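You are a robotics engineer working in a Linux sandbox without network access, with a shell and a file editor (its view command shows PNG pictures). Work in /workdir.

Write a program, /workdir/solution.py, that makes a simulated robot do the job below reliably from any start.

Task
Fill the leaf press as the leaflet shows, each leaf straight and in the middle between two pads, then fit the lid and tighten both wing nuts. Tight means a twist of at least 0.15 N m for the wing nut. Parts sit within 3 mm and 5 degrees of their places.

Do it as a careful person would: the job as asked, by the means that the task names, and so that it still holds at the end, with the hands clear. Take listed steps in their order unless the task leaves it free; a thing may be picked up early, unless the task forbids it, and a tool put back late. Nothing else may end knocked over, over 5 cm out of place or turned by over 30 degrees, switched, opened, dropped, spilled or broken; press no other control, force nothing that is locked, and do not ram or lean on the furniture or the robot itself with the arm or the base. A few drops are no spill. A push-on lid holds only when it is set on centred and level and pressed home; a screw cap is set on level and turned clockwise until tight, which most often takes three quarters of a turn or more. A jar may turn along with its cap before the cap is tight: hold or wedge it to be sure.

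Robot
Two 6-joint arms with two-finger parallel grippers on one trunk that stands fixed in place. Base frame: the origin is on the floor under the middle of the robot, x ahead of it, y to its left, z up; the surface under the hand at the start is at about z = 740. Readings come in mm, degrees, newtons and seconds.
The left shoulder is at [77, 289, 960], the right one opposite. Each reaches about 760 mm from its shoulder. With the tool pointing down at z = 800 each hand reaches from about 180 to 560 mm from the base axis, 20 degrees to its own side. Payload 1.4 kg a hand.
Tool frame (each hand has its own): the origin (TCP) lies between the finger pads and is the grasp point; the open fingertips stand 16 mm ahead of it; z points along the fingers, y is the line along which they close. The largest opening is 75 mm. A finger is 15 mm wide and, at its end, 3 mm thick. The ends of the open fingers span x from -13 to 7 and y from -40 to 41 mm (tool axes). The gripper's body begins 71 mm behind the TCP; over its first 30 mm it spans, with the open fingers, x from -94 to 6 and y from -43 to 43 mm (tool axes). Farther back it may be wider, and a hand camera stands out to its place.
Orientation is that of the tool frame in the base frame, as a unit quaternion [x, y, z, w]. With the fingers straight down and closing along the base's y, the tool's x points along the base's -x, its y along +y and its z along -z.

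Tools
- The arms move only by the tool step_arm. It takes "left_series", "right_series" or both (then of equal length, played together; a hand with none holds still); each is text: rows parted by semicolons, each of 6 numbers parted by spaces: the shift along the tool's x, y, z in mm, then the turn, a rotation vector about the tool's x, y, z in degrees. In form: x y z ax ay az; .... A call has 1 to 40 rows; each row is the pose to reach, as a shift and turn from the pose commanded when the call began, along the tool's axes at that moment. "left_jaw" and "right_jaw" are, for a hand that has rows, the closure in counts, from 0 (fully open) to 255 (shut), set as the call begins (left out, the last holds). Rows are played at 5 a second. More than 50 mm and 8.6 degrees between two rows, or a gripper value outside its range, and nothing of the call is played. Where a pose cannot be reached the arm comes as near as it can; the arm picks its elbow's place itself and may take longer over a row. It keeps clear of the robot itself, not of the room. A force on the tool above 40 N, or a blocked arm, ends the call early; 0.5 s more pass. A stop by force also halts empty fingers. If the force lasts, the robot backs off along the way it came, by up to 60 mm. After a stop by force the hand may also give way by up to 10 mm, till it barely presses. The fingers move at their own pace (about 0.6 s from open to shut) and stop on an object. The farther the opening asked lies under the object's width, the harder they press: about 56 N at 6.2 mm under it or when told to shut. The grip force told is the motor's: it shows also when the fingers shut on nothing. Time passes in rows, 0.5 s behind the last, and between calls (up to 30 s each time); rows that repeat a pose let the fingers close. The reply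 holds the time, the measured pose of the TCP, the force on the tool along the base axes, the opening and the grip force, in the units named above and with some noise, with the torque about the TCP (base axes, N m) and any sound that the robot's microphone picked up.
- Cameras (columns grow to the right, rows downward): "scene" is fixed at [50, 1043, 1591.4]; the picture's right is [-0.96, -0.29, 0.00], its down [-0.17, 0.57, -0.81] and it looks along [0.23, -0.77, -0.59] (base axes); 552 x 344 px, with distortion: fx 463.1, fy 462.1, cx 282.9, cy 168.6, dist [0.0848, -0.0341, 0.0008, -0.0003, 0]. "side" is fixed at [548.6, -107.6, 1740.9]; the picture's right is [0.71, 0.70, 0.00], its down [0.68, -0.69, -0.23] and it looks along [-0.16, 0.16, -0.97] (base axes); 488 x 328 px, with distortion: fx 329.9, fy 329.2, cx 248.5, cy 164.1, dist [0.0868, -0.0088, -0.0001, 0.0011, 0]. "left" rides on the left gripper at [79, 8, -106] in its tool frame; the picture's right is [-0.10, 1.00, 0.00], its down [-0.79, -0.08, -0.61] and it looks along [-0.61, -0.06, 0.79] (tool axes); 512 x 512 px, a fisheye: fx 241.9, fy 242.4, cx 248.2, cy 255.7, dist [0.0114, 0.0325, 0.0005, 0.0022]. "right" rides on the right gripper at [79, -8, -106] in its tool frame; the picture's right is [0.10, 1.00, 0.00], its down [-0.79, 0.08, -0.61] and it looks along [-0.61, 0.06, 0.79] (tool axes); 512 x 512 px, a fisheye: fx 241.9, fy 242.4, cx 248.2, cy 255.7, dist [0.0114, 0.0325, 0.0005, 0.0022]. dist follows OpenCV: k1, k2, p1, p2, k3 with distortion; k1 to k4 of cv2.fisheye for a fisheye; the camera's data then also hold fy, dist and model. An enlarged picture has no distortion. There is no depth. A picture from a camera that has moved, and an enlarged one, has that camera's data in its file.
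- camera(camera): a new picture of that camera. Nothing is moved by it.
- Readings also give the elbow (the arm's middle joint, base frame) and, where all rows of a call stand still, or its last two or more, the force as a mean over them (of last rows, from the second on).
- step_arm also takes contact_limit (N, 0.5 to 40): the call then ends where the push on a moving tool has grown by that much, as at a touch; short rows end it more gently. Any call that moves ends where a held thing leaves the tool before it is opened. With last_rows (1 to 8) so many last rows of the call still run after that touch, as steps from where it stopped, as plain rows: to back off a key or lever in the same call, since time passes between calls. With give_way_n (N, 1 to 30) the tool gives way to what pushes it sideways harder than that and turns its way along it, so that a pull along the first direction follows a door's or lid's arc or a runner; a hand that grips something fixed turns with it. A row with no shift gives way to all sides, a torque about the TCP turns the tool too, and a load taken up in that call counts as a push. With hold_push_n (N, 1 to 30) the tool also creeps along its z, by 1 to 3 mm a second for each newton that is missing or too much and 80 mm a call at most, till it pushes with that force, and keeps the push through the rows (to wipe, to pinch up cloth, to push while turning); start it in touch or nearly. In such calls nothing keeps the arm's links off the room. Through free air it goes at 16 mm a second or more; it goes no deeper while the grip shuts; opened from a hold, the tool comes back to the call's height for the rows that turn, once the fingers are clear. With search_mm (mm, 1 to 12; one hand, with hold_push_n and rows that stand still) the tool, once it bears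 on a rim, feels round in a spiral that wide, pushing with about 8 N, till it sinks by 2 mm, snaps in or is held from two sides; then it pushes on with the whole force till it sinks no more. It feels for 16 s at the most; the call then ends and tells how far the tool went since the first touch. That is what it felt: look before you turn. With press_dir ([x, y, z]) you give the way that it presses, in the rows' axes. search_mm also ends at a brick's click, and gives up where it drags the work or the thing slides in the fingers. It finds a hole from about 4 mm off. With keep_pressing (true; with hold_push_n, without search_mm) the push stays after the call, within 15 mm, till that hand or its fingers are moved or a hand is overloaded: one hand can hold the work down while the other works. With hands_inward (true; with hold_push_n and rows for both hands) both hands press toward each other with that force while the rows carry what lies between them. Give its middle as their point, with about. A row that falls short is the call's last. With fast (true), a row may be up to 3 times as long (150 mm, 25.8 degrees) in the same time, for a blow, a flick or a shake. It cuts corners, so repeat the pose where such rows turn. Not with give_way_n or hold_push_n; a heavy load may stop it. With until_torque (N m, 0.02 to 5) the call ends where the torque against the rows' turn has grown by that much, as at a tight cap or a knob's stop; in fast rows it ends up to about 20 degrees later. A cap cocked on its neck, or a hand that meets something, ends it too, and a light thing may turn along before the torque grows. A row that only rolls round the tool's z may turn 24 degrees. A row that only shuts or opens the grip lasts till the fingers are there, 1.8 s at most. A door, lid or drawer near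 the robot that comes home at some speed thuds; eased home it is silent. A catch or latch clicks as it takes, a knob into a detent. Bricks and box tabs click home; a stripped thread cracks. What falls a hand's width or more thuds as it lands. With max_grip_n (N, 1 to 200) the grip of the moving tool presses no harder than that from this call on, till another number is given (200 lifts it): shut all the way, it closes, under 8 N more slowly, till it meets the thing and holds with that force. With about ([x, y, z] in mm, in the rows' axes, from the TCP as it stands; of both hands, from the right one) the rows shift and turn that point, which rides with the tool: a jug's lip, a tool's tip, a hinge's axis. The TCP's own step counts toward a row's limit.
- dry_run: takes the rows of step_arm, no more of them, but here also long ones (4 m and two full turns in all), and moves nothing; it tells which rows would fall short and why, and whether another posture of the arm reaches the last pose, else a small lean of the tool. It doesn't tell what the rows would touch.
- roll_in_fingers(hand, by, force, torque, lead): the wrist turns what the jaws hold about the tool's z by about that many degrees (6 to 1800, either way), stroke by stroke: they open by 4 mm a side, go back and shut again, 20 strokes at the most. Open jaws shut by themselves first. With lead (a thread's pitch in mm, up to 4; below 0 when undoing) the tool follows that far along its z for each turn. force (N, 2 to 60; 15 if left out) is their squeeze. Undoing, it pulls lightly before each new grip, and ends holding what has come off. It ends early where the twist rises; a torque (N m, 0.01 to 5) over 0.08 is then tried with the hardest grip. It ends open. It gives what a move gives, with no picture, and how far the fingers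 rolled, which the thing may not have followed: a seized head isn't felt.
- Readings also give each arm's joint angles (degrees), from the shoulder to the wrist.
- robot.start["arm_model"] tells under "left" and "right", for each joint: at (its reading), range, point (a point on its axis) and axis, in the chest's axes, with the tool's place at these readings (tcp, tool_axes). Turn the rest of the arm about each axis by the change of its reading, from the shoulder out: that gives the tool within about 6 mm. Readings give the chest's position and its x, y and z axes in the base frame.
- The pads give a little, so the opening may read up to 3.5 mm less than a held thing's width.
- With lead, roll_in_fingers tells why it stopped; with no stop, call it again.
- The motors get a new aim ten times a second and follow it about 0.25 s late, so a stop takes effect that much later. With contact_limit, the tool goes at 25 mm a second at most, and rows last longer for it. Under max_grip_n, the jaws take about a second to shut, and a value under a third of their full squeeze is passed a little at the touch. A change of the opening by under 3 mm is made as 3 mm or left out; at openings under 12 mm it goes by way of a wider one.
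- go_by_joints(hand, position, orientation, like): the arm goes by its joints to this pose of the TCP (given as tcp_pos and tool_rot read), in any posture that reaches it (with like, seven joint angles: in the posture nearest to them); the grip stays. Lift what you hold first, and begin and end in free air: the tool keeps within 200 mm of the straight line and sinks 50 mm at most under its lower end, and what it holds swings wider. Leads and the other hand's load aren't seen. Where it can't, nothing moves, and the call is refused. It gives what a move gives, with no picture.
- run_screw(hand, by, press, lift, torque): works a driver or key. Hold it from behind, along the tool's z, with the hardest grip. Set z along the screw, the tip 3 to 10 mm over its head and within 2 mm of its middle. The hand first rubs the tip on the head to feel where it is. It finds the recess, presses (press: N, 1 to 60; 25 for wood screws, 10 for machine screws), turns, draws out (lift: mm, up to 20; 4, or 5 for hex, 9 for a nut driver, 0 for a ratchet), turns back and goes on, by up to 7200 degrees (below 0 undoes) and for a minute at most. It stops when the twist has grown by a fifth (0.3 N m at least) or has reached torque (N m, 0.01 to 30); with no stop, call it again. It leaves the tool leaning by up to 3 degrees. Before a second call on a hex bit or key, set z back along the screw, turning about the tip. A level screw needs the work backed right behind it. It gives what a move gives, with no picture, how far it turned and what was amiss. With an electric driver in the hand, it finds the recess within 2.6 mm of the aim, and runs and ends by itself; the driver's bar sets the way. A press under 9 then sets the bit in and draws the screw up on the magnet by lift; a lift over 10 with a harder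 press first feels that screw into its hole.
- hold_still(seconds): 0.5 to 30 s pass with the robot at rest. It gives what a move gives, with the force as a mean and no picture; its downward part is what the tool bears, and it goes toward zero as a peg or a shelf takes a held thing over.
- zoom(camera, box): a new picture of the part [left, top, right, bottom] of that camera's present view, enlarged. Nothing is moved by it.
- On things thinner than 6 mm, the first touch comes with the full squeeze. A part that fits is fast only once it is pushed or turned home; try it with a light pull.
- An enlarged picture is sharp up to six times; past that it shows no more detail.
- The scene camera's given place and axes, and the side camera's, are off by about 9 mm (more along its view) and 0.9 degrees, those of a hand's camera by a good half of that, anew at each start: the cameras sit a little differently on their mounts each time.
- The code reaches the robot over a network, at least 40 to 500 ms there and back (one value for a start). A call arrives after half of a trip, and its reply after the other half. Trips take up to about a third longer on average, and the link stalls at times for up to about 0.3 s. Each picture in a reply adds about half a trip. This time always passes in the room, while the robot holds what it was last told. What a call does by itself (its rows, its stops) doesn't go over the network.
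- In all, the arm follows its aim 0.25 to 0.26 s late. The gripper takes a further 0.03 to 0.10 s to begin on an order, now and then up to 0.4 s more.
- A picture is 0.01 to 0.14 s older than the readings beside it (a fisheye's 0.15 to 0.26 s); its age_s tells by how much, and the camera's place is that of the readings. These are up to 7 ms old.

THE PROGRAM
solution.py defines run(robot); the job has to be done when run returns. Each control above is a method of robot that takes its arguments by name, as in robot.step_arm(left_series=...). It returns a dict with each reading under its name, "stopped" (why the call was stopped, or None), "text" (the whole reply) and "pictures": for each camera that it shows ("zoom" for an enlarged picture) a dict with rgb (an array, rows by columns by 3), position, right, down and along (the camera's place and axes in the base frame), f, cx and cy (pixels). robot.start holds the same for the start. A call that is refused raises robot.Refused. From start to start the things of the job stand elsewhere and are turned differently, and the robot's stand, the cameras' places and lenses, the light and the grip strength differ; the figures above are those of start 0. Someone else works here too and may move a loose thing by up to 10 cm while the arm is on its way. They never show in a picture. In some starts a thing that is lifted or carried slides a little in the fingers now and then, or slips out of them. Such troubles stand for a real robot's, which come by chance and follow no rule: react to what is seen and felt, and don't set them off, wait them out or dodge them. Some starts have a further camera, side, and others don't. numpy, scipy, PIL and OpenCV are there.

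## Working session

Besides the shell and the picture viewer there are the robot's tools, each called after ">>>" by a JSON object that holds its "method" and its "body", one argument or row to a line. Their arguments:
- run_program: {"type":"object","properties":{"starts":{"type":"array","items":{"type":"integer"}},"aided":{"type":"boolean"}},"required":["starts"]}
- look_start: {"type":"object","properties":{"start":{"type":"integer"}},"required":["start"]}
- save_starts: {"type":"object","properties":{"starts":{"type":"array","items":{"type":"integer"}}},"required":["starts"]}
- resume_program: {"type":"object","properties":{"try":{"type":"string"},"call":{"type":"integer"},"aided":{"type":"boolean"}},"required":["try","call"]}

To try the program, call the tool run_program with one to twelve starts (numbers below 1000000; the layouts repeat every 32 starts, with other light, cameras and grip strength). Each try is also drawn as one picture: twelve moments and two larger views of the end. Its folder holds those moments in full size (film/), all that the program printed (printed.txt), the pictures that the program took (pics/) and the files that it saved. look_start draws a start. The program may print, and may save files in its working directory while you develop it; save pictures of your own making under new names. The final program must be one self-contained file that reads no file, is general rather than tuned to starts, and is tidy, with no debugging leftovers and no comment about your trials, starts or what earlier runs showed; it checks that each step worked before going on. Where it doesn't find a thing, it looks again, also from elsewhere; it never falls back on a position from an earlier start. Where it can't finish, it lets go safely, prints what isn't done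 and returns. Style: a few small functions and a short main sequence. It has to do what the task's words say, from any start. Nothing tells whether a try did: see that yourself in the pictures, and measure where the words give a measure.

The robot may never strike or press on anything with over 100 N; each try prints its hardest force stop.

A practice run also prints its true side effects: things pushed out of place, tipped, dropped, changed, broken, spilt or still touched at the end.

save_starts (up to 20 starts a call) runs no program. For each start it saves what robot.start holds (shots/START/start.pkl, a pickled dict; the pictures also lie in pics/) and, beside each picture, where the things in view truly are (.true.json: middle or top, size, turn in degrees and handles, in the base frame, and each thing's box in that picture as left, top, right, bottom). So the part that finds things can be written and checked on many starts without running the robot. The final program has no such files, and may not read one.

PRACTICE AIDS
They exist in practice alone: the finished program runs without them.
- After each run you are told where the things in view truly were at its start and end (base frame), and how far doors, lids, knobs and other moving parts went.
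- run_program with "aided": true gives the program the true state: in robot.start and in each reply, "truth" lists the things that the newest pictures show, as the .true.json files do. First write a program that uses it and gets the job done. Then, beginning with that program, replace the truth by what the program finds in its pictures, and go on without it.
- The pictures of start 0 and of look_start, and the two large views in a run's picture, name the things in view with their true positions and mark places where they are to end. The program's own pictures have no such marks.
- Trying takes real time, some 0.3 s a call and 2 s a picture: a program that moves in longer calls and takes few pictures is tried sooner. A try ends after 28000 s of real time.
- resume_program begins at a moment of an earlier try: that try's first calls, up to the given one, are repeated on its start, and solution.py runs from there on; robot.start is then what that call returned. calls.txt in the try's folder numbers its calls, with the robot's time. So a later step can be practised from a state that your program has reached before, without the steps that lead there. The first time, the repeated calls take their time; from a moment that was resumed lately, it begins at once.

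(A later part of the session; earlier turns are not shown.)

```bash
cd /workdir; cat src/a_geometry.py src/b_shapes.py
```

```text
"""Fills a leaf press with pads and leaves, fits the lid and tightens both wing nuts.

Lengths are in mm and angles in degrees unless a name says otherwise. Poses are 4 x 4 matrices.
The arms' readings are only roughly true, so every grasp and every placing is measured with the
hand's camera, by fitting the known outline of the part to an enlarged picture.
"""
from contextlib import suppress
from itertools import product

import cv2
import numpy as np
from numpy.linalg import inv, norm
from scipy.spatial.transform import Rotation

TABLE = 740.0
UP = np.array([0.0, 0.0, 1.0])


class Trouble(Exception):
    """A step did not work out."""


# ---------------------------------------------------------------- geometry

def shift(x=0.0, y=0.0, z=0.0):
    T = np.eye(4)
    T[:3, 3] = x, y, z
    return T


def turn(x=0.0, y=0.0, z=0.0):
    """A turn given as a rotation vector."""
    T = np.eye(4)
    T[:3, :3] = cv2.Rodrigues(np.radians([x, y, z]))[0]
    return T


def from_six(v):
    return shift(*v[:3]) @ turn(*v[3:])


def to_six(T):
    return np.r_[T[:3, 3], np.degrees(cv2.Rodrigues(T[:3, :3])[0][:, 0])]


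def frame(origin, axes):
    T = shift(*origin)
    T[:3, :3] = Rotation.from_matrix(np.array(axes).T).as_matrix()
    return T


def carry(T, points):
    return np.asarray(points, float) @ T[:3, :3].T + T[:3, 3]


def level(x, y, z, yaw):
    return shift(x, y, z) @ turn(z=yaw)


def yaw_of(T):
    return np.degrees(np.arctan2(T[1, 0], T[0, 0]))


def tilt_of(T):
    return np.degrees(np.arccos(np.clip(T[2, 2], -1, 1)))


def flattened(T, pivot=np.zeros(3), height=None):
    """The level pose that leaves a point of the part where T has it, or puts it at the given height."""
    x, y, z = carry(T, pivot)
    return level(x, y, z if height is None else height, yaw_of(T)) @ shift(*-pivot)


def wrap(angle, period=360):
    return (angle + period / 2) % period - period / 2


def apart(A, B):
    """Level distance between two poses."""
    return norm(A[:2, 3] - B[:2, 3])


def between(A, B, share):
    v = to_six(inv(A) @ B)
    return A @ from_six(v * share)


def box(x, y, low, high):
    return np.array([[i * x, j * y, z] for i in (-1, 1) for j in (-1, 1) for z in (low, high)], float)


def circle(x, radius, z, count=20):
    a = np.linspace(0, 2 * np.pi, count, endpoint=False)
    return np.c_[x + radius * np.cos(a), radius * np.sin(a), np.full(count, z)]


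def cylinder(x, radius, low, high):
    return np.r_[circle(x, radius, low), circle(x, radius, high)]


def rectangle(x, y, z):
    return np.array([[x, y, z], [-x, y, z], [-x, -y, z], [x, -y, z]], float)

# ---------------------------------------------------------------- what the parts look like

HALF_LENGTH, HALF_WIDTH = 80.0, 28.0
BOLT_X, BOLT_RADIUS, BOLT_TOP, CHAMFER, HOLE_RADIUS = 66.0, 3.0, 56.2, 0.6, 4.0
ENDS = (-BOLT_X, BOLT_X)
BOARD, PAD, LEAF, REST, FEET = 12.0, 4.5, 2.0, 12.0, 2.0
FULL = 2 * BOARD + 4 * PAD + 3 * LEAF
HUB_RADIUS, HUB_HEIGHT, WING_HALF = 7.5, 8.5, 1.4
WING = [(5.9, 2.2), (17.4, 7.8), (18.3, 9.2), (19.5, 17.2), (17.5, 20.1), (11.3, 20.1), (5.2, 8.1)]
NUT_ON_SIDE = 116.0
NUT_LOOKS = 0.98
"""Shiny brass loses its very edge in a picture, so a nut looks this much smaller."""
TIP = 16.0
BLADES = {
    "red": [0.9, 3.0, 4.3, 5.8, 8.2, 11.2, 13.2, 13.1, 12.2, 12.9, 15.9, 19.0,
            19.3, 16.8, 14.3, 14.4, 16.2, 17.0, 14.8, 11.0, 8.1, 6.7, 4.9, 0.8],
    "yellow": [1.3, 5.3, 8.2, 10.7, 12.8, 14.7, 16.1, 17.4, 18.4, 19.0, 19.5, 19.6,
               19.5, 19.2, 18.5, 17.6, 16.5, 15.1, 13.5, 11.7, 9.6, 7.3, 4.6, 0.7],
    "green": [1.3, 7.8, 11.1, 13.7, 15.6, 17.0, 18.1, 18.8, 19.2, 19.4, 19.3, 18.9,
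              18.4, 17.7, 16.8, 15.8, 14.5, 13.1, 11.6, 9.9, 8.1, 6.1, 3.9, 0.6],
}
"""Half widths of each leaf from stem to tip, at the stations below."""
STATIONS = np.linspace(-42, 50, 24)

INKS = {
    "wood": lambda r, g, b: r - 0.8 * g,
    "pad": lambda r, g, b: 0.6 * b,
    "red": lambda r, g, b: 0.6 * (r - g),
    "yellow": lambda r, g, b: 0.6 * (g - b) + 0.15 * r,
    "green": lambda r, g, b: 0.6 * (g - b),
    "brass": lambda r, g, b: 120 * np.clip((r - b) / (np.maximum(r, g) + 20), 0.05, 0.62),
}
"""For each material, a mix of the colour channels that drops where its outline is left."""


def colour_mask(material, rgb):
    """Which pixels have the material's colour."""
    r, g, b = np.moveaxis(rgb, -1, 0)
    value = np.maximum(rgb.max(-1), 1)
    red, yellow = (r - g) / value, (g - b) / value
    table = (red < -0.035) & (yellow > 0.03) & (yellow < 0.33)
    if material == "table":
        return table
    if material == "wood":
        return (red > 0.005) & (red < 0.33) & (yellow > 0.075) & (yellow < 0.4) & (value > 105)
    if material == "pad":
        return (abs(red) < 0.1) & (abs(yellow) < 0.11) & (red + yellow < 0.17) & (value > 110) & ~table
    if material == "red":
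        return (red > 0.33) & (yellow < 0.36 * red) & (value > 90)
    if material == "yellow":
        bleached = (value > 210) & (red > -0.06) & (yellow > 0.14 + 1.3 * np.maximum(red, 0))
        return bleached | (red > 0) & (red < 0.33) & (yellow > 0.36) & (value > 120)
    if material == "green":
        return (red < -0.1) & (yellow > np.where(value > 215, 0.25, 0.34)) & (value > 70)
    return (red > -0.08) & (red < 0.45) & (red + yellow > 0.36) & (yellow > 0.24) & (value > 20)


class Shape:
    """A part's outline in its own frame, whose origin is in the middle of its underside.

    solids are convex pieces that merge into one silhouette, loops are flat outlines, holes are
    rims with the material outside, and posts are bare steel that stands in front of the rest.
    slop is how far the real outline may stray from this one.
    """

    def __init__(self, material, solids=(), loops=(), holes=(), posts=(), slop=0.0):
        self.material, self.solids, self.loops, self.holes, self.posts = material, solids, loops, holes, posts
        self.slop = slop
        self.points = np.vstack([*solids, *loops, *posts])
        self.spacing = np.clip(max(norm(np.ptp(piece, axis=0)) for piece in [*solids, *loops, *posts]) / 70, 0.6, 2.5)


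def bolts(height, ends=ENDS):
    """What stands out of a press that is filled to this height."""
    return [np.r_[cylinder(x, BOLT_RADIUS, height, BOLT_TOP - CHAMFER), circle(x, BOLT_RADIUS - CHAMFER, BOLT_TOP)]
            for x in ends]


def top_shape(height):
    """A press that is filled to this height. Its layers have some play on the bolts."""
    if height == BOARD:
        return Shape("wood", solids=[box(HALF_LENGTH, HALF_WIDTH, 0, BOARD)], posts=bolts(BOARD))
    if height < FULL:
        return Shape("pad", loops=[rectangle(HALF_LENGTH, HALF_WIDTH, height)], slop=1.6)
    return Shape("wood", solids=[box(HALF_LENGTH, HALF_WIDTH, 0, FULL)], slop=1.6)


def rims(z):
    return [circle(x, HOLE_RADIUS, z) for x in ENDS]


def leaf_shape(colour):
    edge = np.c_[np.r_[-50, STATIONS], np.r_[0.7, BLADES[colour]], np.full(len(STATIONS) + 1, LEAF)]
    return Shape(colour, loops=[np.r_[edge, edge[::-1] * [1, -1, 1]]])


def nut_shape(T=np.eye(4)):
    wing = np.array([[x, y, z] for x, z in WING for y in (-WING_HALF, WING_HALF)])
    pieces = cylinder(0, HUB_RADIUS, 0, HUB_HEIGHT), wing, wing * [-1, 1, 1]
    return Shape("brass", solids=[carry(T, NUT_LOOKS * piece) for piece in pieces])


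def finger_outline(width, sign):
    """The end of one finger as the hand's camera sees it, in the tool frame."""
    edge = [(-17, 0, 0.5), (-5.5, 0, 15.8), (5, 0, 15.8), (6, 1.6, 16), (6, 3, 14.2), (6, 5, 2.5), (6, 7.3, -10)]
    return (np.array(edge) + [0, width / 2, 0]) * [1, sign, 1]


def finger_solid(width, sign):
    corners = [(-5.5, 0, 16), (6, 0, 16), (6, 3, 15), (-5.5, 3, 16),
               (6, 0, -71), (6, 34, -71), (-94, 0, -71), (-94, 12, -71)]
    return (np.array(corners) + [0, width / 2, 0]) * [1, sign, 1]


def fingertips(width):
    return box(5.75, width / 2 + 1.5, TIP, TIP)


def lowest(T, points):
    return carry(T, points)[:, 2].min()


PALM = box(50, 50, -160, -71) + [-44, 0, 0]
HULL = np.array([(x, y, z) for y in (-45, -15, 15, 45) for x, z in
                 [(-60, -28), (-91, -46), (-94, -100), (-94, -150), (-94, -210), (-45, -71), (6, -71), (6, -150)]]
                + [(x, y, z) for y in (-18, 18) for x, z in [(45, -95), (89, -96), (104, -116)]], float)
"""Points on the gripper's body, wrist and camera, in the tool frame."""


class Kind:
    """One sort of flat part: how it looks, how it is held, and on which side to look for it first."""

    def __init__(self, name, shape, thickness, width, squeeze, depth, side):
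        self.name, self.shape, self.thickness, self.side = name, shape, thickness, side
        self.width, self.squeeze, self.depth = width, squeeze, depth
        self.is_leaf = shape.material in BLADES
        self.corners = shape.loops[0] if self.is_leaf else rectangle(HALF_LENGTH, HALF_WIDTH, 0)


BASE = Kind("press base", top_shape(BOARD), BOARD, 56, squeeze=30, depth=0.5, side=0)
LID = Kind("lid", Shape("wood", solids=[box(HALF_LENGTH, HALF_WIDTH, 0, BOARD)], holes=rims(BOARD)),
           BOARD, 56, squeeze=30, depth=2, side=-1)
BLOTTER = Kind("pad", Shape("pad", loops=[rectangle(HALF_LENGTH, HALF_WIDTH, PAD)], holes=rims(PAD)),
               PAD, 56, squeeze=15, depth=7, side=1)
RED, YELLOW, GREEN = (Kind(colour + " leaf", leaf_shape(colour), LEAF, 40, squeeze=6, depth=7, side=-1)
                      for colour in BLADES)
LAYERS = [BLOTTER, RED, BLOTTER, YELLOW, BLOTTER, GREEN, BLOTTER, LID]
NUT = nut_shape()
```

```bash
cd /workdir; cat src/c_vision.py
```

```text
# ---------------------------------------------------------------- pictures

class View:
    """A picture together with the best known pose of the camera that took it."""

    def __init__(self, picture, camera, blockers=()):
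        self.lens, self.camera = picture, camera
        self.rgb = cv2.GaussianBlur(picture["rgb"].astype(np.float32), (0, 0), 0.7)
        self.size = np.array(self.rgb.shape[1::-1])
        self.blind = self.cover(blockers, grow=3)
        if picture.get("model") == "fisheye":
            self.blind |= cv2.dilate((self.rgb.max(-1) < 8).astype(np.uint8), np.ones((5, 5)))

    def pixels(self, points):
        X = carry(inv(self.camera), points)
        lens = self.lens
        if lens.get("model") == "fisheye":
            radius = np.hypot(X[..., 0], X[..., 1]) + 1e-9
            angle = np.minimum(np.arctan2(radius, X[..., 2]), 1.5)
            scale = angle * np.polyval([*lens["dist"][::-1], 1], angle ** 2) / radius
        else:
            scale = 1 / np.maximum(X[..., 2], 5)
        return X[..., :2] * scale[..., None] * [lens["f"], lens.get("fy", lens["f"])] + [lens["cx"], lens["cy"]]

    def ground(self, uv, z):
        """The point at this height that a pixel of an enlarged picture shows."""
        ray = self.camera[:3, :3] @ np.r_[(uv - [self.lens["cx"], self.lens["cy"]]) / self.lens["f"], 1]
        return self.camera[:3, 3] + ray * (z - self.camera[2, 3]) / ray[2]

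    def ring(self, points):
        """Those corners of a convex piece that make up its silhouette, in order."""
        X = carry(inv(self.camera), points)
        flat = X[:, :2] / np.maximum(X[:, 2:], 5)
        return cv2.convexHull(flat.astype(np.float32), returnPoints=False)[:, 0]

    def cover(self, pieces, grow=0):
        """The pixels that these convex pieces cover."""
        mask = np.zeros(self.rgb.shape[:2], np.uint8)
        for piece in pieces:
            outline = self.pixels(along_ring(piece[self.ring(piece)], 4)[0])
            cv2.fillPoly(mask, [np.round(np.clip(outline, -9999, 9999)).astype(np.int32)], 1)
        return cv2.dilate(mask, np.ones((2 * grow + 1, 2 * grow + 1))) if grow else mask

    def within(self, uv, margin=2):
        return np.all((uv >= margin) & (uv <= self.size - 1 - margin), axis=-1)

    def sees(self, uv):
        return self.within(uv) & (sample(self.blind, uv, cv2.INTER_NEAREST) == 0)

    def mm_per_pixel(self, points):
        X = carry(inv(self.camera), points)
        return (norm(X, axis=-1) if self.lens.get("model") == "fisheye" else X[..., 2]) / self.lens["f"]


def sample(image, uv, mode=cv2.INTER_LINEAR):
    grid = np.atleast_3d(uv if uv.ndim == 3 else uv[None]).astype(np.float32)
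    values = cv2.remap(image, grid, None, mode, borderMode=cv2.BORDER_REPLICATE)
    return values if uv.ndim == 3 else values[0]


def along_ring(corners, spacing, closed=True):
    """Evenly spaced points on a polygon, and its direction at each."""
    corners = np.r_[corners, corners[:1]] if closed else corners
    steps = np.diff(corners, axis=0)
    lengths = norm(steps, axis=1) + 1e-9
    ends = np.cumsum(lengths)
    count = max(12, int(ends[-1] / spacing))
    at = (np.arange(count) + 0.5) * ends[-1] / count
    side = np.searchsorted(ends, at)
    direction = steps[side] / lengths[side, None]
    return corners[side + 1] - direction * (ends[side] - at)[:, None], direction


def outline(view, shape, T):
    """Points on the shape's visible outline: place on the part, pixel, outward normal and kind."""
    posts = view.cover([carry(T, post) for post in shape.posts], grow=2)
    solids = view.cover([carry(T, solid) for solid in shape.solids])
    found = []
    for kind, pieces in (("solid", shape.solids), ("loop", shape.loops), ("hole", shape.holes), ("post", shape.posts)):
        for piece in pieces:
            corners = piece[view.ring(carry(T, piece))] if kind in ("solid", "post") else piece
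            points, direction = along_ring(corners, shape.spacing, closed=shape.material != "finger")
            uv = view.pixels(carry(T, points))
            tangent = view.pixels(carry(T, points + 0.1 * direction)) - uv
            area = cv2.contourArea(uv.astype(np.float32), oriented=True) * (-1 if kind == "hole" else 1)
            normal = np.sign(area) * tangent[:, ::-1] * [1, -1] / (norm(tangent, axis=1)[:, None] + 1e-9)
            keep = view.sees(uv)
            if kind != "post":
                keep &= sample(posts, uv, cv2.INTER_NEAREST) == 0
            if kind == "solid":
                keep &= sample(solids, uv + 2.5 * normal, cv2.INTER_NEAREST) == 0
            kinds = np.where((kind == "post") & (points[:, 2] > BOLT_TOP - 1), "tip", kind)
            found.append((points[keep], uv[keep], normal[keep], kinds[keep]))
    return [np.concatenate(column) for column in zip(*found)]


def find_edges(view, ink, uv, normal, posts, reach):
    """How far along each normal the outline really lies, in pixels, and whether it shows at all.

    Without an ink any change of colour counts. Bare steel begins where the colour behind it first ends.
    """
    steps = np.arange(-np.ceil(reach) - 1.5, np.ceil(reach) + 1.6, 0.5)
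    grid = uv[:, None] + steps[None, :, None] * normal[:, None]
    tint = sample(view.rgb, grid) @ np.array([[1.5, -1.5, 0], [0, 1, -1], [0.12, 0.12, 0.12]]).T
    if ink is None:
        drop = norm(tint[:, :-4] - tint[:, 4:], axis=2)
    else:
        profile = sample(ink, grid)
        change = np.minimum(norm(tint - tint[:, -1:], axis=2), 40)
        profile[posts] = np.maximum.accumulate(change[:, ::-1], axis=1)[posts, ::-1]
        drop = profile[:, :-4] - profile[:, 4:]
    steps = steps[2:-2]
    best = np.clip(np.argmax(drop * np.exp(-0.4 * (steps / reach) ** 2), axis=1), 1, len(steps) - 2)
    before, peak, after = (drop[np.arange(len(best)), best + i] for i in (-1, 0, 1))
    offset = steps[best] + np.clip(0.25 * (before - after) / np.minimum(before - 2 * peak + after, -1e-3), -0.5, 0.5)
    return offset, (peak > 6) & (peak >= np.maximum(before, after) - 1)


class Fit:
    """A part's fitted pose, the share of its visible outline that matched, and that share by kind."""

    def __init__(self, pose, matched=(), kinds=(), firmness=None, roughness=1.0):
        self.pose, self.matched, self.kinds = pose, np.asarray(matched, bool), np.asarray(kinds)
        self.firmness, self.roughness = firmness, roughness
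        self.score = self.matched.sum() / max(len(self.matched), 40)

    def share(self, kind):
        chosen = self.matched[self.kinds == kind] if len(self.kinds) else self.matched
        return chosen.sum() / max(len(chosen), 8)


def fit(view, shape, guess, spread, reach=6.0):
    """Moves the shape from the guess until its outline lies on the edges in the picture.

    spread tells how far the guess may be off, along and about the part's own axes.
    """
    ink = INKS[shape.material](*np.moveaxis(view.rgb, -1, 0)).astype(np.float32) if shape.material in INKS else None
    unshaded = np.minimum(ink, 35) if shape.material == "wood" else ink
    v, spread = np.zeros(6), np.asarray(spread, float)
    for search in np.maximum(np.r_[np.geomspace(max(reach, 1.0), 1.0, 6), 0.7, 0.7], 2 * shape.slop):
        points, uv, normal, kinds = outline(view, shape, guess @ from_six(v))
        if len(points) < 15:
            return Fit(guess)
        scale = view.mm_per_pixel(carry(guess @ from_six(v), points))
        pixel = np.median(scale)
        edges = unshaded if search > 1.5 else ink
        offset, shows = find_edges(view, edges, uv, normal, np.isin(kinds, ("post", "tip")), max(search / pixel, 2))
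        usable = shows & ((search < 3.6) | np.isin(kinds, ("solid", "loop")))
        target = uv + offset[:, None] * normal

        def misfit(v):
            return ((view.pixels(carry(guess @ from_six(v), points)) - target) * normal).sum(1) * scale

        noise = max(search / 5, 0.4 * pixel, shape.slop)
        for _ in range(4):
            error = misfit(v)
            slope = np.array([misfit(v + 0.01 * unit) - error for unit in np.eye(6)]).T / 0.01
            weight = usable / (1 + (error / noise) ** 2) / (1.5 * noise) ** 2
            firmness = slope.T @ (slope * weight[:, None])
            v -= np.linalg.solve(firmness + np.diag(spread ** -2), slope.T @ (weight * error) + v / spread ** 2)
    error = np.where(shows, abs(misfit(v)), 9)
    return Fit(guess @ from_six(v), error < max(0.6, 1.1 * pixel, shape.slop), kinds, firmness, np.minimum(error, 1).mean())


def best_fit(view, shape, guesses, spread, reach=6.0, enough=0.93):
    """The best of the fits from several guesses; a good one ends the search."""
    best = Fit(guesses[0])
    for guess in guesses:
        best = max(best, fit(view, shape, guess, spread, reach), key=lambda found: found.score)
        if best.score >= enough:
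            break
    return best


def fit_bolts(view, top, height, ends):
    """The pose of the press by its bare bolts, given the pose of the top layer, which has some play on them."""
    view.blind |= view.cover([carry(top, circle(x, HOLE_RADIUS + 0.8, height)) for x in ends])
    shape, guess = Shape("pad", posts=bolts(height, ends)), flattened(top, height * UP, TABLE + FEET + height)
    fits = [fit(view, shape, guess @ shift(x, y), (2, 2, 1.2, 0.2, 0.2, 0.7), reach=2.5)
            for x, y in ((0, 0), (-2, 0), (2, 0), (0, -2), (0, 2))]
    return max(fits, key=lambda found: found.share("tip") + found.score - 0.03 * apart(found.pose, guess))


def leaf_colour(view, shape, T):
    """The colour of the leaf that is seen at this pose."""
    r, g, _ = np.median(view.rgb[view.cover([carry(T, 0.7 * shape.points)]) > view.blind], axis=0)
    return "red" if r > 1.45 * g else "green" if r < 0.92 * g else "yellow"


def nearby(T, distance, angle, roll=0.0):
    """T and some poses round it."""
    places = [(0, 0), (1, 0), (-1, 0), (0, 1), (0, -1), (1, 1), (-1, -1), (1, -1), (-1, 1)]
    poses = [T] + [T @ level(x * distance, y * distance, 0, yaw) for x, y in places for yaw in (-angle, angle)]
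    return poses + ([T @ shift(z=z) @ turn(x=x) for z in (0, -8) for x in (-roll, roll)] if roll else [])


# ---------------------------------------------------------------- the table from above

CELL = 2.0
AREA = np.stack(np.meshgrid(np.arange(110, 820, CELL), np.arange(-480, 620, CELL), indexing="ij"), axis=-1)


def from_above(view, height):
    """The picture as a map of the plane at this height over the table, and where that map is valid."""
    points = np.dstack([AREA, np.full(AREA.shape[:2], TABLE + height)])
    uv = view.pixels(points)
    sight = points - view.camera[:3, 3]
    steep = -sight[..., 2] > 0.33 * norm(sight, axis=-1)
    return sample(view.rgb, uv), view.sees(uv) & steep


def stencil(corners, yaw, radius, grow=0):
    """A flat outline, turned by yaw, as a mask on the map's cells."""
    mask = np.zeros((2 * radius + 1, 2 * radius + 1), np.uint8)
    cells = carry(turn(z=yaw), corners)[:, 1::-1] / CELL + radius
    cv2.fillPoly(mask, [np.round(cells * 16).astype(np.int32)], 1, shift=4)
    return (cv2.dilate(mask, disc(grow / CELL)) if grow else mask).astype(np.float32)


def disc(radius):
    size = 2 * int(round(radius)) + 1
    return cv2.getStructuringElement(cv2.MORPH_ELLIPSE, (size, size))


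def spot_flat(view, kind, height, bleached=False):
    """Rough poses of the flat parts of a kind that lie about this high over the table, best first."""
    rgb, valid = from_above(view, height + kind.thickness)
    own = colour_mask(kind.shape.material, rgb) | (bleached & colour_mask("pad", rgb))
    table = colour_mask("table", rgb)
    inside = np.where(own, 1, np.where(table, -1, -0.3)).astype(np.float32) * valid
    outside = np.where(own, -1, np.where(table, 1, -0.1)).astype(np.float32) * valid
    radius = int((norm(kind.corners[:, :2], axis=1).max() + 20) / CELL)
    best, best_yaw = np.full(own.shape, -1, np.float32), np.zeros(own.shape)
    for yaw in np.arange(0, 180, 6):
        body = stencil(kind.corners, yaw, radius)
        rim = stencil(kind.corners, yaw, radius, 16) - stencil(kind.corners, yaw, radius, 6)
        filled = cv2.filter2D(inside, -1, body / body.sum(), borderType=cv2.BORDER_CONSTANT)
        clear = cv2.filter2D(outside, -1, rim / rim.sum(), borderType=cv2.BORDER_CONSTANT)
        score = np.where((filled > 0.3) & (clear > (-0.2 if kind.is_leaf else 0.15)), 0.65 * filled + 0.35 * clear, -1)
        best_yaw[score > best] = yaw
        best = np.maximum(best, score)
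    poses = []
    while len(poses) < 5 and best.max() > 0.35:
        cell = np.unravel_index(np.argmax(best), best.shape)
        poses.append(level(*AREA[cell], TABLE + height, best_yaw[cell]))
        best[covered(poses[-1], *abs(kind.corners[:, :2]).max(0) + 22)] = -1
    return poses


def spot_nuts(view, press):
    """Rough places of nuts that lie on the table."""
    view.blind |= view.cover([carry(press, box(HALF_LENGTH + 6, HALF_WIDTH, 0, BOLT_TOP + 22))], grow=2)
    rgb, valid = from_above(view, 7)
    table = colour_mask("table", rgb) | ~valid
    brass = cv2.morphologyEx((colour_mask("brass", rgb) & valid).astype(np.uint8), cv2.MORPH_CLOSE, disc(2))
    count, labels, stats, _ = cv2.connectedComponentsWithStats(brass)
    places = []
    for label in range(1, count):
        if 60 < stats[label, cv2.CC_STAT_AREA] * CELL ** 2 < 900:
            middle = AREA[labels == label].mean(0)
            distance = norm(AREA - middle, axis=-1)
            if distance[labels == label].max() < 30 and table[(distance > 24) & (distance < 36)].mean() > 0.35:
                places.append(np.r_[middle, TABLE])
    return places


def brass_middle(view, place):
    """The pixel in the middle of what looks like brass near a place."""
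    uv = view.pixels(place + 8 * UP)
    brass = colour_mask("brass", view.rgb) & ~colour_mask("wood", view.rgb) & (view.blind == 0)
    rows, columns = np.nonzero(cv2.morphologyEx(brass.astype(np.uint8), cv2.MORPH_OPEN, disc(2)))
    for radius in (42, 26, 26):
        near = np.hypot(columns - uv[0], rows - uv[1]) * view.mm_per_pixel(place) < radius
        if near.sum() >= 30:
            uv = np.array([columns[near].mean(), rows[near].mean()])
    return uv


def fit_nut(view, place, yaw=0.0):
    """The nut that stands or lies near this place, which is on the surface that bears it."""
    best = Fit(shift(*place))
    for uv in (brass_middle(view, place), view.pixels(place + 8 * UP)):
        for tilt, period in ((0, 180), (NUT_ON_SIDE, 360)):
            middle = carry(turn(x=tilt), [0, 0, 9])
            resting = shift(-middle[0], -middle[1], -lowest(turn(x=tilt), NUT.points)) @ turn(x=tilt)
            x, y, _ = view.ground(uv, place[2] + middle[2] + resting[2, 3])
            guesses = [level(x, y, place[2], yaw + more) for more in range(0, period, 20)]
            found = best_fit(view, nut_shape(resting), guesses, [6, 6, 3, 1, 1, 20], reach=4, enough=0.97)
            found.pose = found.pose @ resting
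            best = max(best, found, key=lambda found: found.score)
            if best.score > 0.9:
                return best
    return best


def cells_of(points):
    index = np.round((np.asarray(points)[..., :2] - AREA[0, 0]) / CELL).astype(int)
    return tuple(np.moveaxis(np.clip(index, 0, np.array(AREA.shape[:2]) - 1), -1, 0))


def covered(T, half_length, half_width):
    """The map's cells under a level rectangle."""
    return (abs((AREA - T[:2, 3]) @ T[:2, :2]) < [half_length, half_width]).all(-1)


class Chart:
    """A map that tells where the table is bare, apart from the press."""

    def __init__(self):
        self.bare = np.zeros(AREA.shape[:2], bool)
        self.steepness = np.zeros(AREA.shape[:2])

    def update(self, view, press):
        rgb, valid = from_above(view, 10)
        points = np.dstack([AREA, np.full(valid.shape, TABLE + 10)])
        sight = view.camera[:3, 3] - points
        steepness = sight[..., 2] / norm(sight, axis=-1)
        behind_press = sample(view.cover([carry(press, box(HALF_LENGTH + 6, HALF_WIDTH + 6, 0, BOLT_TOP + 6))], grow=2),
                              view.pixels(points), cv2.INTER_NEAREST) > 0
        steepness[behind_press] = 0.1
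        fresh = valid & (steepness > np.minimum(self.steepness, 0.9))
        self.bare[fresh] = (colour_mask("table", rgb) | behind_press)[fresh]
        self.steepness[fresh] = steepness[fresh]

    def taken(self):
        return cv2.morphologyEx((~self.bare).astype(np.uint8), cv2.MORPH_OPEN, np.ones((2, 2)))

    def places(self, half_length, half_width, yaws, press=None):
        """Rows of x, y and yaw for a part of this size, with its distance to the nearest thing or table edge."""
        taken = self.taken() | (press is not None and covered(press, HALF_LENGTH, HALF_WIDTH))
        room = cv2.distanceTransform(1 - taken, cv2.DIST_L2, 5) * CELL
        body = np.array(list(product(np.linspace(-1, 1, 11) * half_length, np.linspace(-1, 1, 5) * half_width, [0])))
        middles, rows = AREA[::5, ::5].reshape(-1, 2), []
        for yaw in yaws:
            least = room[cells_of(middles[:, None] + carry(turn(z=yaw), body)[:, :2])].min(1)
            rows.append(np.c_[middles, np.full(len(middles), yaw), least][least > 11])
        return np.vstack(rows)

    def heights(self, press=None):
        """How high the hand's body has to stay over each cell. What is large and at the back may rise steeply."""
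        large = cv2.morphologyEx(self.taken(), cv2.MORPH_OPEN, disc(20))
        run = np.cumprod(large[::-1], axis=0)[::-1]
        heights = 18 * self.taken() + 1.6 * np.cumsum(run, axis=0) * CELL * (run.sum(0) * CELL < 300)
        if press is not None:
            heights[covered(press, HALF_LENGTH, HALF_WIDTH)] = BOLT_TOP + 12
        return TABLE + 3 + cv2.dilate(heights.astype(np.float32), disc(6))
```

```bash
cd /workdir; cat src/d_arm.py
```

```text
# ---------------------------------------------------------------- arms

JOINTS = [0, 1, 3, 4, 5, 6]
OPEN = 75.0
DOWN = np.diag([-1.0, 1.0, -1.0, 1.0])
CRUISE = TABLE + 105
PLAY = 0.15
"""Half the backlash of the first joint."""
ERROR_SPREAD = np.r_[1.5, 2, 2, 3, 3, 4, np.tile([1.5, 1, 1, 1, 1, 0.3], 2), 1, 1, 1, 0.05, 1, 1, 1, 0.6, 0.6, 0.3]
"""How large an arm's errors may be: each joint's offset, slope and bend, three sags, backlash, the hand's pose."""
MARGINS = np.array([3.0, 3.0, 14.0, 3.0, 3.0, 3.0])
GIVE = np.array([0.14, 0.33, 0.29, 0.23, 0.2, 0.16])
"""How far each joint trails its command through friction."""


def pointing(yaw=0.0, tilt=0.0, lean=0.0):
    """A hand that points down, tilted about its closing line and leaning across it."""
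    return turn(z=yaw) @ turn(x=lean) @ turn(y=-tilt) @ DOWN


def hand_at(x, y, z, yaw=0.0, tilt=0.0):
    return shift(x, y, z) @ pointing(yaw, tilt)


def tips_at(x, y, z, yaw=0.0, tilt=0.0):
    """A hand whose fingertips are over x, y and reach down to z."""
    return hand_at(x, y, z + 5.75 * abs(np.sin(np.radians(tilt))), yaw, tilt) @ shift(z=-TIP)


class Arm:
    """One arm. All poses that go in and out are true ones, as far as its calibration knows."""

    def __init__(self, robot, side):
        self.robot, self.side, self.sign = robot, side, 1 if side == "left" else -1
        start, model = robot.start, robot.start["arm_model"][side]
        chest = frame(start["chest position"], start["chest axes"])
        self.rest = np.array(model["at"])[JOINTS]
        self.limits = np.array(model["range"])[JOINTS].T
        self.pivots = carry(chest, np.array(model["point"])[JOINTS])
        axes = np.array(model["axis"])[JOINTS] @ chest[:3, :3].T
        self.axes = axes / norm(axes, axis=1)[:, None]
        self.rest_pose = chest @ frame(model["tcp"], model["tool_axes"])
        self.errors = np.zeros(len(ERROR_SPREAD))
        self.holding, self.source, self.slack, self.q = [], None, 0.0, self.rest
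        self.note(start)
        self.aim, self.way = self.q, np.zeros(6)
        self.lens = start["pictures"][side]
        camera = frame(self.lens["position"], [self.lens[key] for key in ("right", "down", "along")])
        self.mount = inv(self.chain(self.q)[0]) @ camera

    # ------------------------------------------------------------ kinematics

    def chain(self, q):
        """The tool's nominal pose at these joint angles, and the joints' pivots and axes."""
        T, pivots, axes = np.eye(4), [], []
        for pivot, axis, angle in zip(self.pivots, self.axes, q - self.rest):
            pivots.append(T[:3, :3] @ pivot + T[:3, 3])
            axes.append(T[:3, :3] @ axis)
            step = turn(*(axis * angle))
            step[:3, 3] = pivot - step[:3, :3] @ pivot
            T = T @ step
        return T @ self.rest_pose, np.array(pivots), np.array(axes)

    def error_terms(self, q, slack):
        """How much each entry of the error vector adds to each joint angle."""
        T, pivots, axes = self.chain(q)
        lever = (np.cross(carry(T, PALM.mean(0)) - pivots, -UP) * axes).sum(1) / 300
        away = np.radians(q - [30, 45, 75, 55, 90, 0])
        sag, play = np.diag(lever)[:, 1:4], np.eye(6)[:, :1] * slack / PLAY
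        return np.c_[np.eye(6), np.diag(np.sin(away)), np.diag(1 - np.cos(away)), sag, play]

    def joint_errors(self, q, slack):
        return self.error_terms(q, slack) @ self.errors[:-6] + np.eye(6)[0] * slack

    def true_pose(self, q, slack=0.0):
        return self.chain(q + self.joint_errors(q, slack))[0] @ from_six(self.errors[-6:])

    def nominal_joints(self, T, q, limits=(-360, 360)):
        """Joint angles near q that bring the nominal tool to T, and how far it then misses."""
        last = np.inf
        for _ in range(25):
            now, pivots, axes = self.chain(q)
            miss = np.r_[T[:3, 3] - now[:3, 3], 3 * now[:3, :3] @ to_six(inv(now) @ T)[3:]]
            if norm(miss) < 0.02 or abs(last - norm(miss)) < 0.05:
                break
            last = norm(miss)
            slope = np.c_[np.radians(np.cross(axes, now[:3, 3] - pivots)), 3 * axes].T
            step = np.linalg.solve(slope.T @ slope + 0.01 * np.eye(6), slope.T @ miss)
            q = np.clip(q + step * min(1, 40 / abs(step).max()), *limits)
        return q, norm(miss)

    def solve(self, T, near=None, room=1.0, slack=0.0):
        """The joint angles that truly reach T with some room to their limits, or None."""
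        limits = self.limits + room * np.array([MARGINS, -MARGINS])
        T = T @ inv(from_six(self.errors[-6:]))
        q = self.first_guess(T) if near is None else near
        for _ in range(2):
            errors = self.joint_errors(q, slack)
            q, miss = self.nominal_joints(T, q + errors, limits + errors)
            q = q - errors
            if miss > 0.5:
                return None
        return q

    def first_guess(self, T):
        """A posture that faces T and has the wrist rolled about right."""
        facing = carry(self.rest_pose, PALM.mean(0))
        swing = wrap(self.bearing(carry(T, PALM.mean(0))) - self.bearing(facing))
        q = np.r_[self.rest[0] + swing * self.axes[0, 2], 45, 80, 45, 90, self.rest[5]]
        now, _, axes = self.chain(q)
        roll = wrap(np.degrees(np.arctan2(T[1, 1], T[0, 1]) - np.arctan2(now[1, 1], now[0, 1])))
        q[5] = wrap(q[5] + roll * np.sign(axes[5, 2]))
        return q

    def bearing(self, point):
        """The direction in which a point lies from the arm's foot."""
        return np.degrees(np.arctan2(*(point[:2] - self.pivots[0, :2])[::-1]))

    def distance(self, point):
        return norm(point[:2] - self.pivots[0, :2])

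    # ------------------------------------------------------------ moving

    def note(self, reply, path=()):
        """Takes this arm's readings from a reply."""
        side = self.side
        reading = shift(*reply[side + "_tcp_pos"])
        reading[:3, :3] = Rotation.from_quat(reply[side + "_tool_rot"]).as_matrix()
        q = self.nominal_joints(reading, np.array(reply[side + "_joint angles"])[JOINTS])[0]
        for step in np.diff([self.q[0], *(posture[0] for posture in path if abs(posture[0] - q[0]) > 0.6), q[0]]):
            self.slack = np.clip(self.slack - step, -PLAY, PLAY)
        self.q, self.reply = q, reply
        self.width = reply[side + "_gripper_width"]
        self.force = np.array(reply[side + "_ft_force"])
        self.moment = np.array(reply[side + "_moment"])

    @property
    def pose(self):
        return self.true_pose(self.q, self.slack)

    def rows(self, postures):
        """Rows for step_arm that lead each joint by as much as it trails."""
        origin, anchor, row, rows = inv(self.chain(self.aim + GIVE * self.way)[0]), self.aim, np.zeros(6), []
        for q in postures:
            moves = abs(q - anchor) > 0.06
            self.way, anchor = np.where(moves, np.sign(q - anchor), self.way), np.where(moves, q, anchor)
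            before, row = row, to_six(origin @ self.chain(q + GIVE * self.way)[0])
            if norm(row[3:] - before[3:]) > 180:
                row[3:] *= 1 - 360 / norm(row[3:])
            rows.append(" ".join(f"{x:.2f}" for x in row))
        self.aim = postures[-1]
        return ";".join(rows)

    def play(self, postures, width=None, **options):
        """Runs through these joint postures, five a second. Returns why it stopped, or None."""
        if width is not None and not self.holding:
            options[self.side + "_jaw"] = int(round(255 * (1 - np.clip(width / OPEN, 0, 1))))
        for first in range(0, len(postures), 40):
            path = postures[first:first + 40]
            try:
                self.note(self.robot.step_arm(**{self.side + "_series": self.rows(path)}, **options), path)
            except self.robot.Refused as refusal:
                self.aim = self.q
                raise Trouble(f"a move was refused: {refusal}") from refusal
            off = to_six(inv(self.chain(self.aim)[0]) @ self.chain(self.q)[0])
            if self.reply["stopped"] or norm(off[:3]) > 25 or norm(off[3:]) > 10:
                self.aim = self.q
                return self.reply["stopped"] or "the arm fell short"
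        return None

    def swing(self, start, goal, step=35.0):
        """Postures from one to another, evenly spaced in the joints."""
        probes = [self.chain(start + (goal - start) * share)[0] for share in np.linspace(0, 1, 9)]
        moves = np.array([to_six(inv(a) @ b) for a, b in zip(probes, probes[1:])])
        count = int(8 * max(norm(moves[:, :3], axis=1).max() / step, norm(moves[:, 3:], axis=1).max() / 7.3)) + 1
        return [start + (goal - start) * (i + 1) / count for i in range(count)]

    def line(self, start, T, step=12.0):
        """Postures along a straight line to T, or None where some of it is out of reach."""
        q, begin = start, self.true_pose(start, self.slack)
        move = to_six(inv(begin) @ T)
        count = int(max(norm(move[:3]) / step, norm(move[3:]) / 7)) + 1
        postures = []
        for i in range(count):
            q = self.solve(between(begin, T, (i + 1) / count), q, room=0.4, slack=self.slack)
            if q is None:
                return None
            postures.append(q)
        return postures

    def slide(self, T, step=12.0, width=None, **options):
        """Moves along a straight line from where the hand is. Returns why it stopped, or None."""
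        self.aim = self.q
        postures = self.line(self.q, T, step)
        if postures is None:
            raise Trouble(f"the {self.side} hand cannot reach its aim")
        return self.play(postures + postures[-1:], width, **options)

    def settle(self, T, within=0.8, tries=5):
        """Comes down to T in free air, again and again from the same side, until the hand is there."""
        goal = self.solve(T, self.q, room=0.4, slack=-PLAY)
        above = None if goal is None else self.solve(shift(z=5) @ T, goal, room=0.1, slack=-PLAY)
        if above is None:
            raise Trouble(f"the {self.side} hand cannot reach its aim")
        run_up = np.r_[-0.45, (np.sign(above - goal) * np.maximum(abs(above - goal), 0.45))[1:]]
        approach = [goal + run_up * share for share in (1, 0.7, 0.45, 0.27, 0.14, 0.05, 0, 0)]
        for attempt in range(tries):
            self.aim = self.q if attempt == 0 else (self.aim + self.q) / 2
            if self.play(self.swing(self.q, approach[0], step=12) + approach):
                raise Trouble(f"the {self.side} arm was stopped: {self.reply['stopped']}")
            self.slack = -PLAY
            if norm(to_six(inv(T) @ self.pose) * [1, 1, 0.6, 0.4, 0.4, 1]) < within:
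                break

    def travel(self, T, width=None, height=CRUISE):
        """Goes to T by way of a height at which it clears everything on the table."""
        goal = self.solve(T)
        if goal is None:
            raise Trouble(f"the {self.side} hand cannot reach its aim")
        self.aim = self.q
        rise, drop = self.climb(self.pose, self.q, height), self.climb(T, goal, height)
        stopped = self.play(rise) if rise else None
        across = self.swing(self.aim, (drop or [goal])[-1])
        stopped = stopped or self.play(across + drop[-2::-1] + [goal, goal], width)
        if stopped:
            raise Trouble(f"the {self.side} arm was stopped on its way: {stopped}")

    def climb(self, T, q, height, step=20.0, room=0.7):
        """Postures that lift the hand from T to a height; at the end of its reach it draws back as it rises."""
        postures = []
        inward = self.pivots[0, :2] - T[:2, 3]
        while T[2, 3] < height - 1:
            rise = min(step, height - T[2, 3])
            for back in (0, 0.25, 0.5, 1):
                raised = shift(*(back * rise * inward / norm(inward)), rise) @ T
                higher = self.solve(raised, q, room)
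                if higher is not None:
                    break
            else:
                break
            T, q = raised, higher
            postures.append(q)
        return postures

    def rise(self, height):
        """Lifts the hand by so much, as straight as its reach allows."""
        self.aim = self.q
        postures = self.climb(self.pose, self.q, self.pose[2, 3] + height, step=8.0)
        if postures and self.play(postures):
            raise Trouble(f"the {self.side} arm was stopped as it rose: {self.reply['stopped']}")

    def over(self, T, height):
        """The pose that the hand has when it has risen from T by so much."""
        q = self.solve(T)
        if q is None:
            raise Trouble(f"the {self.side} hand cannot reach its aim")
        return self.true_pose(([q] + self.climb(T, q, T[2, 3] + height, room=1.05))[-1])

    def reaches(self, *poses):
        q = None
        for T in poses:
            q = self.solve(T, q, room=1.25)
            if q is None:
                return False
        return True

    def can_grasp(self, T):
        """Whether the hand reaches T with a little to spare, as a closer look may show the thing farther out."""
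        return self.reaches(T, shift(*level(0, 0, 0, self.bearing(T[:3, 3]))[:2, 0] * 7, 10) @ T)

    def grip(self, force):
        """Shuts the fingers and waits until they hold."""
        self.play([self.aim] * (4 if force > 8 else 14), 0, max_grip_n=force)

    def take(self, force, load):
        """Grips a thing, given as points in the tool frame, and notes where it came from."""
        self.grip(force)
        self.holding, self.source = [load], self.pose

    def release(self, width=OPEN):
        self.holding, self.source = [], None
        self.play([self.aim] * 3, width)

    # ------------------------------------------------------------ the hand's camera

    def blockers(self):
        """What hides the table from a camera: the hand and what it holds."""
        pieces = [finger_solid(self.width, -1), finger_solid(self.width, 1), PALM, *self.holding]
        return [carry(self.pose, piece) for piece in pieces]

    def face(self, point, distance, yaw=0.0, tilt=0.0):
        """Points the open hand at a place from a distance, tilted more than asked where its reach needs that."""
        for share in (1, 0.5, 0):
            for more in range(0, 50 - int(tilt), 8):
                T = hand_at(*point, self.bearing(point) + yaw * share, tilt + more) @ shift(z=-distance)
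                if self.reaches(T):
                    return self.travel(T, OPEN)
        raise Trouble(f"the {self.side} hand cannot get near enough to look")

    def look(self):
        picture = self.robot.camera(camera=self.side)["pictures"][self.side]
        return View(picture, self.pose @ self.mount, self.blockers())

    def look_closely(self, points, margin=10.0, blockers=()):
        """An enlarged picture that shows these points."""
        wide = View(self.lens, self.pose @ self.mount)
        uv = wide.pixels(points)
        room = margin / wide.mm_per_pixel(points)[:, None]
        low, high = np.maximum((uv - room).min(0), 30), np.minimum((uv + room).max(0), wide.size - 30)
        middle, half = (low + high) / 2, np.maximum((high - low) / 2, 42)
        corners = np.clip(np.r_[middle - half, middle + half], 0, wide.size.min())
        picture = self.robot.zoom(camera=self.side, box=[int(x) for x in corners])["pictures"]["zoom"]
        return View(picture, self.pose @ self.mount, [*self.blockers(), *blockers])

    def find_fingers(self):
        """Where the fingers show up, against where they should."""
        shape = Shape("finger", loops=[finger_outline(self.width, sign) for sign in (-1, 1)])
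        view = View(self.look_closely(carry(self.pose, shape.points), margin=14).lens, self.mount)
        guesses = [shift(x, y) for x in (0, -6, 6) for y in (0, -8, 8)]
        return best_fit(view, shape, guesses, [8, 8, 8, 0.3, 0.3, 0.3], enough=1)

    def measure_load(self, shape, guess, spread=(8, 3, 5, 4, 10, 4), view=None):
        """The pose of the held part in the hand, from a new picture unless one is given."""
        T = self.pose @ guess
        view = view or self.look_closely(carry(T, shape.points), margin=14)
        view = View(view.lens, self.pose @ self.mount, self.blockers()[:3])
        guesses = [T @ shift(x) @ turn(y=pitch) for pitch in (0, -8, 8) for x in (0, -7, 7)]
        fits = best_fit(view, shape, [T], spread, reach=1.2), best_fit(view, shape, guesses, spread, reach=5)
        found = max(fits, key=lambda found: found.score + 0.4 * found.share("hole"))
        if found.score < 0.7:
            raise Trouble(f"the {self.side} hand does not hold the part as it should")
        held = inv(self.pose) @ found.pose
        self.holding = [carry(held, shape.points)]
        return held


class Calibration:
    """Works out both arms' errors from all sightings of parts that lie level at a known height."""

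    NOISE = np.diag([0.3, 0.3, 0.5, 0.3, 0.25, 0.1]) ** 2

    def __init__(self, arms):
        self.arms, self.marks, self.sightings = arms, [], []

    def new_mark(self, pose):
        self.marks.append(pose)
        return len(self.marks) - 1

    def add(self, arm, mark, found):
        """Takes in one sighting of a mark and returns the level pose that it gives."""
        weight = np.linalg.cholesky(inv(4 * inv(found.firmness + 1e-3 * np.eye(6)) + self.NOISE)).T
        seen = inv(arm.pose) @ found.pose
        self.sightings.append((arm, arm.q, arm.slack, mark, seen, weight))
        for _ in range(3):
            self.improve()
        off = to_six(inv(self.marks[mark]) @ arm.pose @ seen)
        free = [0, 1, 2, 5]
        x, y, z, yaw = np.linalg.lstsq(np.r_[weight[:, free], [[0, 0, 1, 0]]], np.r_[weight @ off, 0], rcond=None)[0]
        return self.marks[mark] @ level(x, y, z, yaw)

    def improve(self):
        """One step of robust least squares over the errors and the marks' places."""
        count = len(ERROR_SPREAD)
        stiffness = np.r_[np.tile(ERROR_SPREAD ** -2, 2), np.full(3 * len(self.marks), 1e-4)]
        normal = np.diag(stiffness)
        pull = -stiffness * np.r_[self.arms[0].errors, self.arms[1].errors, np.zeros(3 * len(self.marks))]
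        for arm, q, slack, mark, seen, weight in self.sightings:
            hand, pivots, axes = arm.chain(q + arm.joint_errors(q, slack))
            part, back = hand @ from_six(arm.errors[-6:]) @ seen, self.marks[mark][:3, :3].T
            pivots, axes = np.r_[pivots, [hand[:3, 3]] * 3], np.r_[axes, hand[:3, :3].T]
            turns = np.r_[back @ np.radians(np.cross(axes, part[:3, 3] - pivots)).T, back @ axes.T]
            shifts = np.r_[back @ hand[:3, :3], np.zeros((3, 3))]
            slope = np.zeros((6, len(pull)))
            first = self.arms.index(arm) * count
            slope[:, first:first + count] = np.c_[turns[:, :6] @ arm.error_terms(q, slack), shifts, turns[:, 6:]]
            slope[[0, 1, 5], 2 * count + 3 * mark + np.arange(3)] = -1
            slope, misfit = weight @ slope, weight @ to_six(inv(self.marks[mark]) @ part)
            trust = 1 / np.sqrt(1 + misfit @ misfit / 25)
            normal += trust * slope.T @ slope
            pull -= trust * slope.T @ misfit
        step = np.linalg.solve(normal, pull)
        for arm, change in zip(self.arms, step[:2 * count].reshape(2, -1)):
            arm.errors = arm.errors + change
        self.marks = [T @ level(x, y, 0, yaw) for T, (x, y, yaw) in zip(self.marks, step[2 * count:].reshape(-1, 3))]
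```

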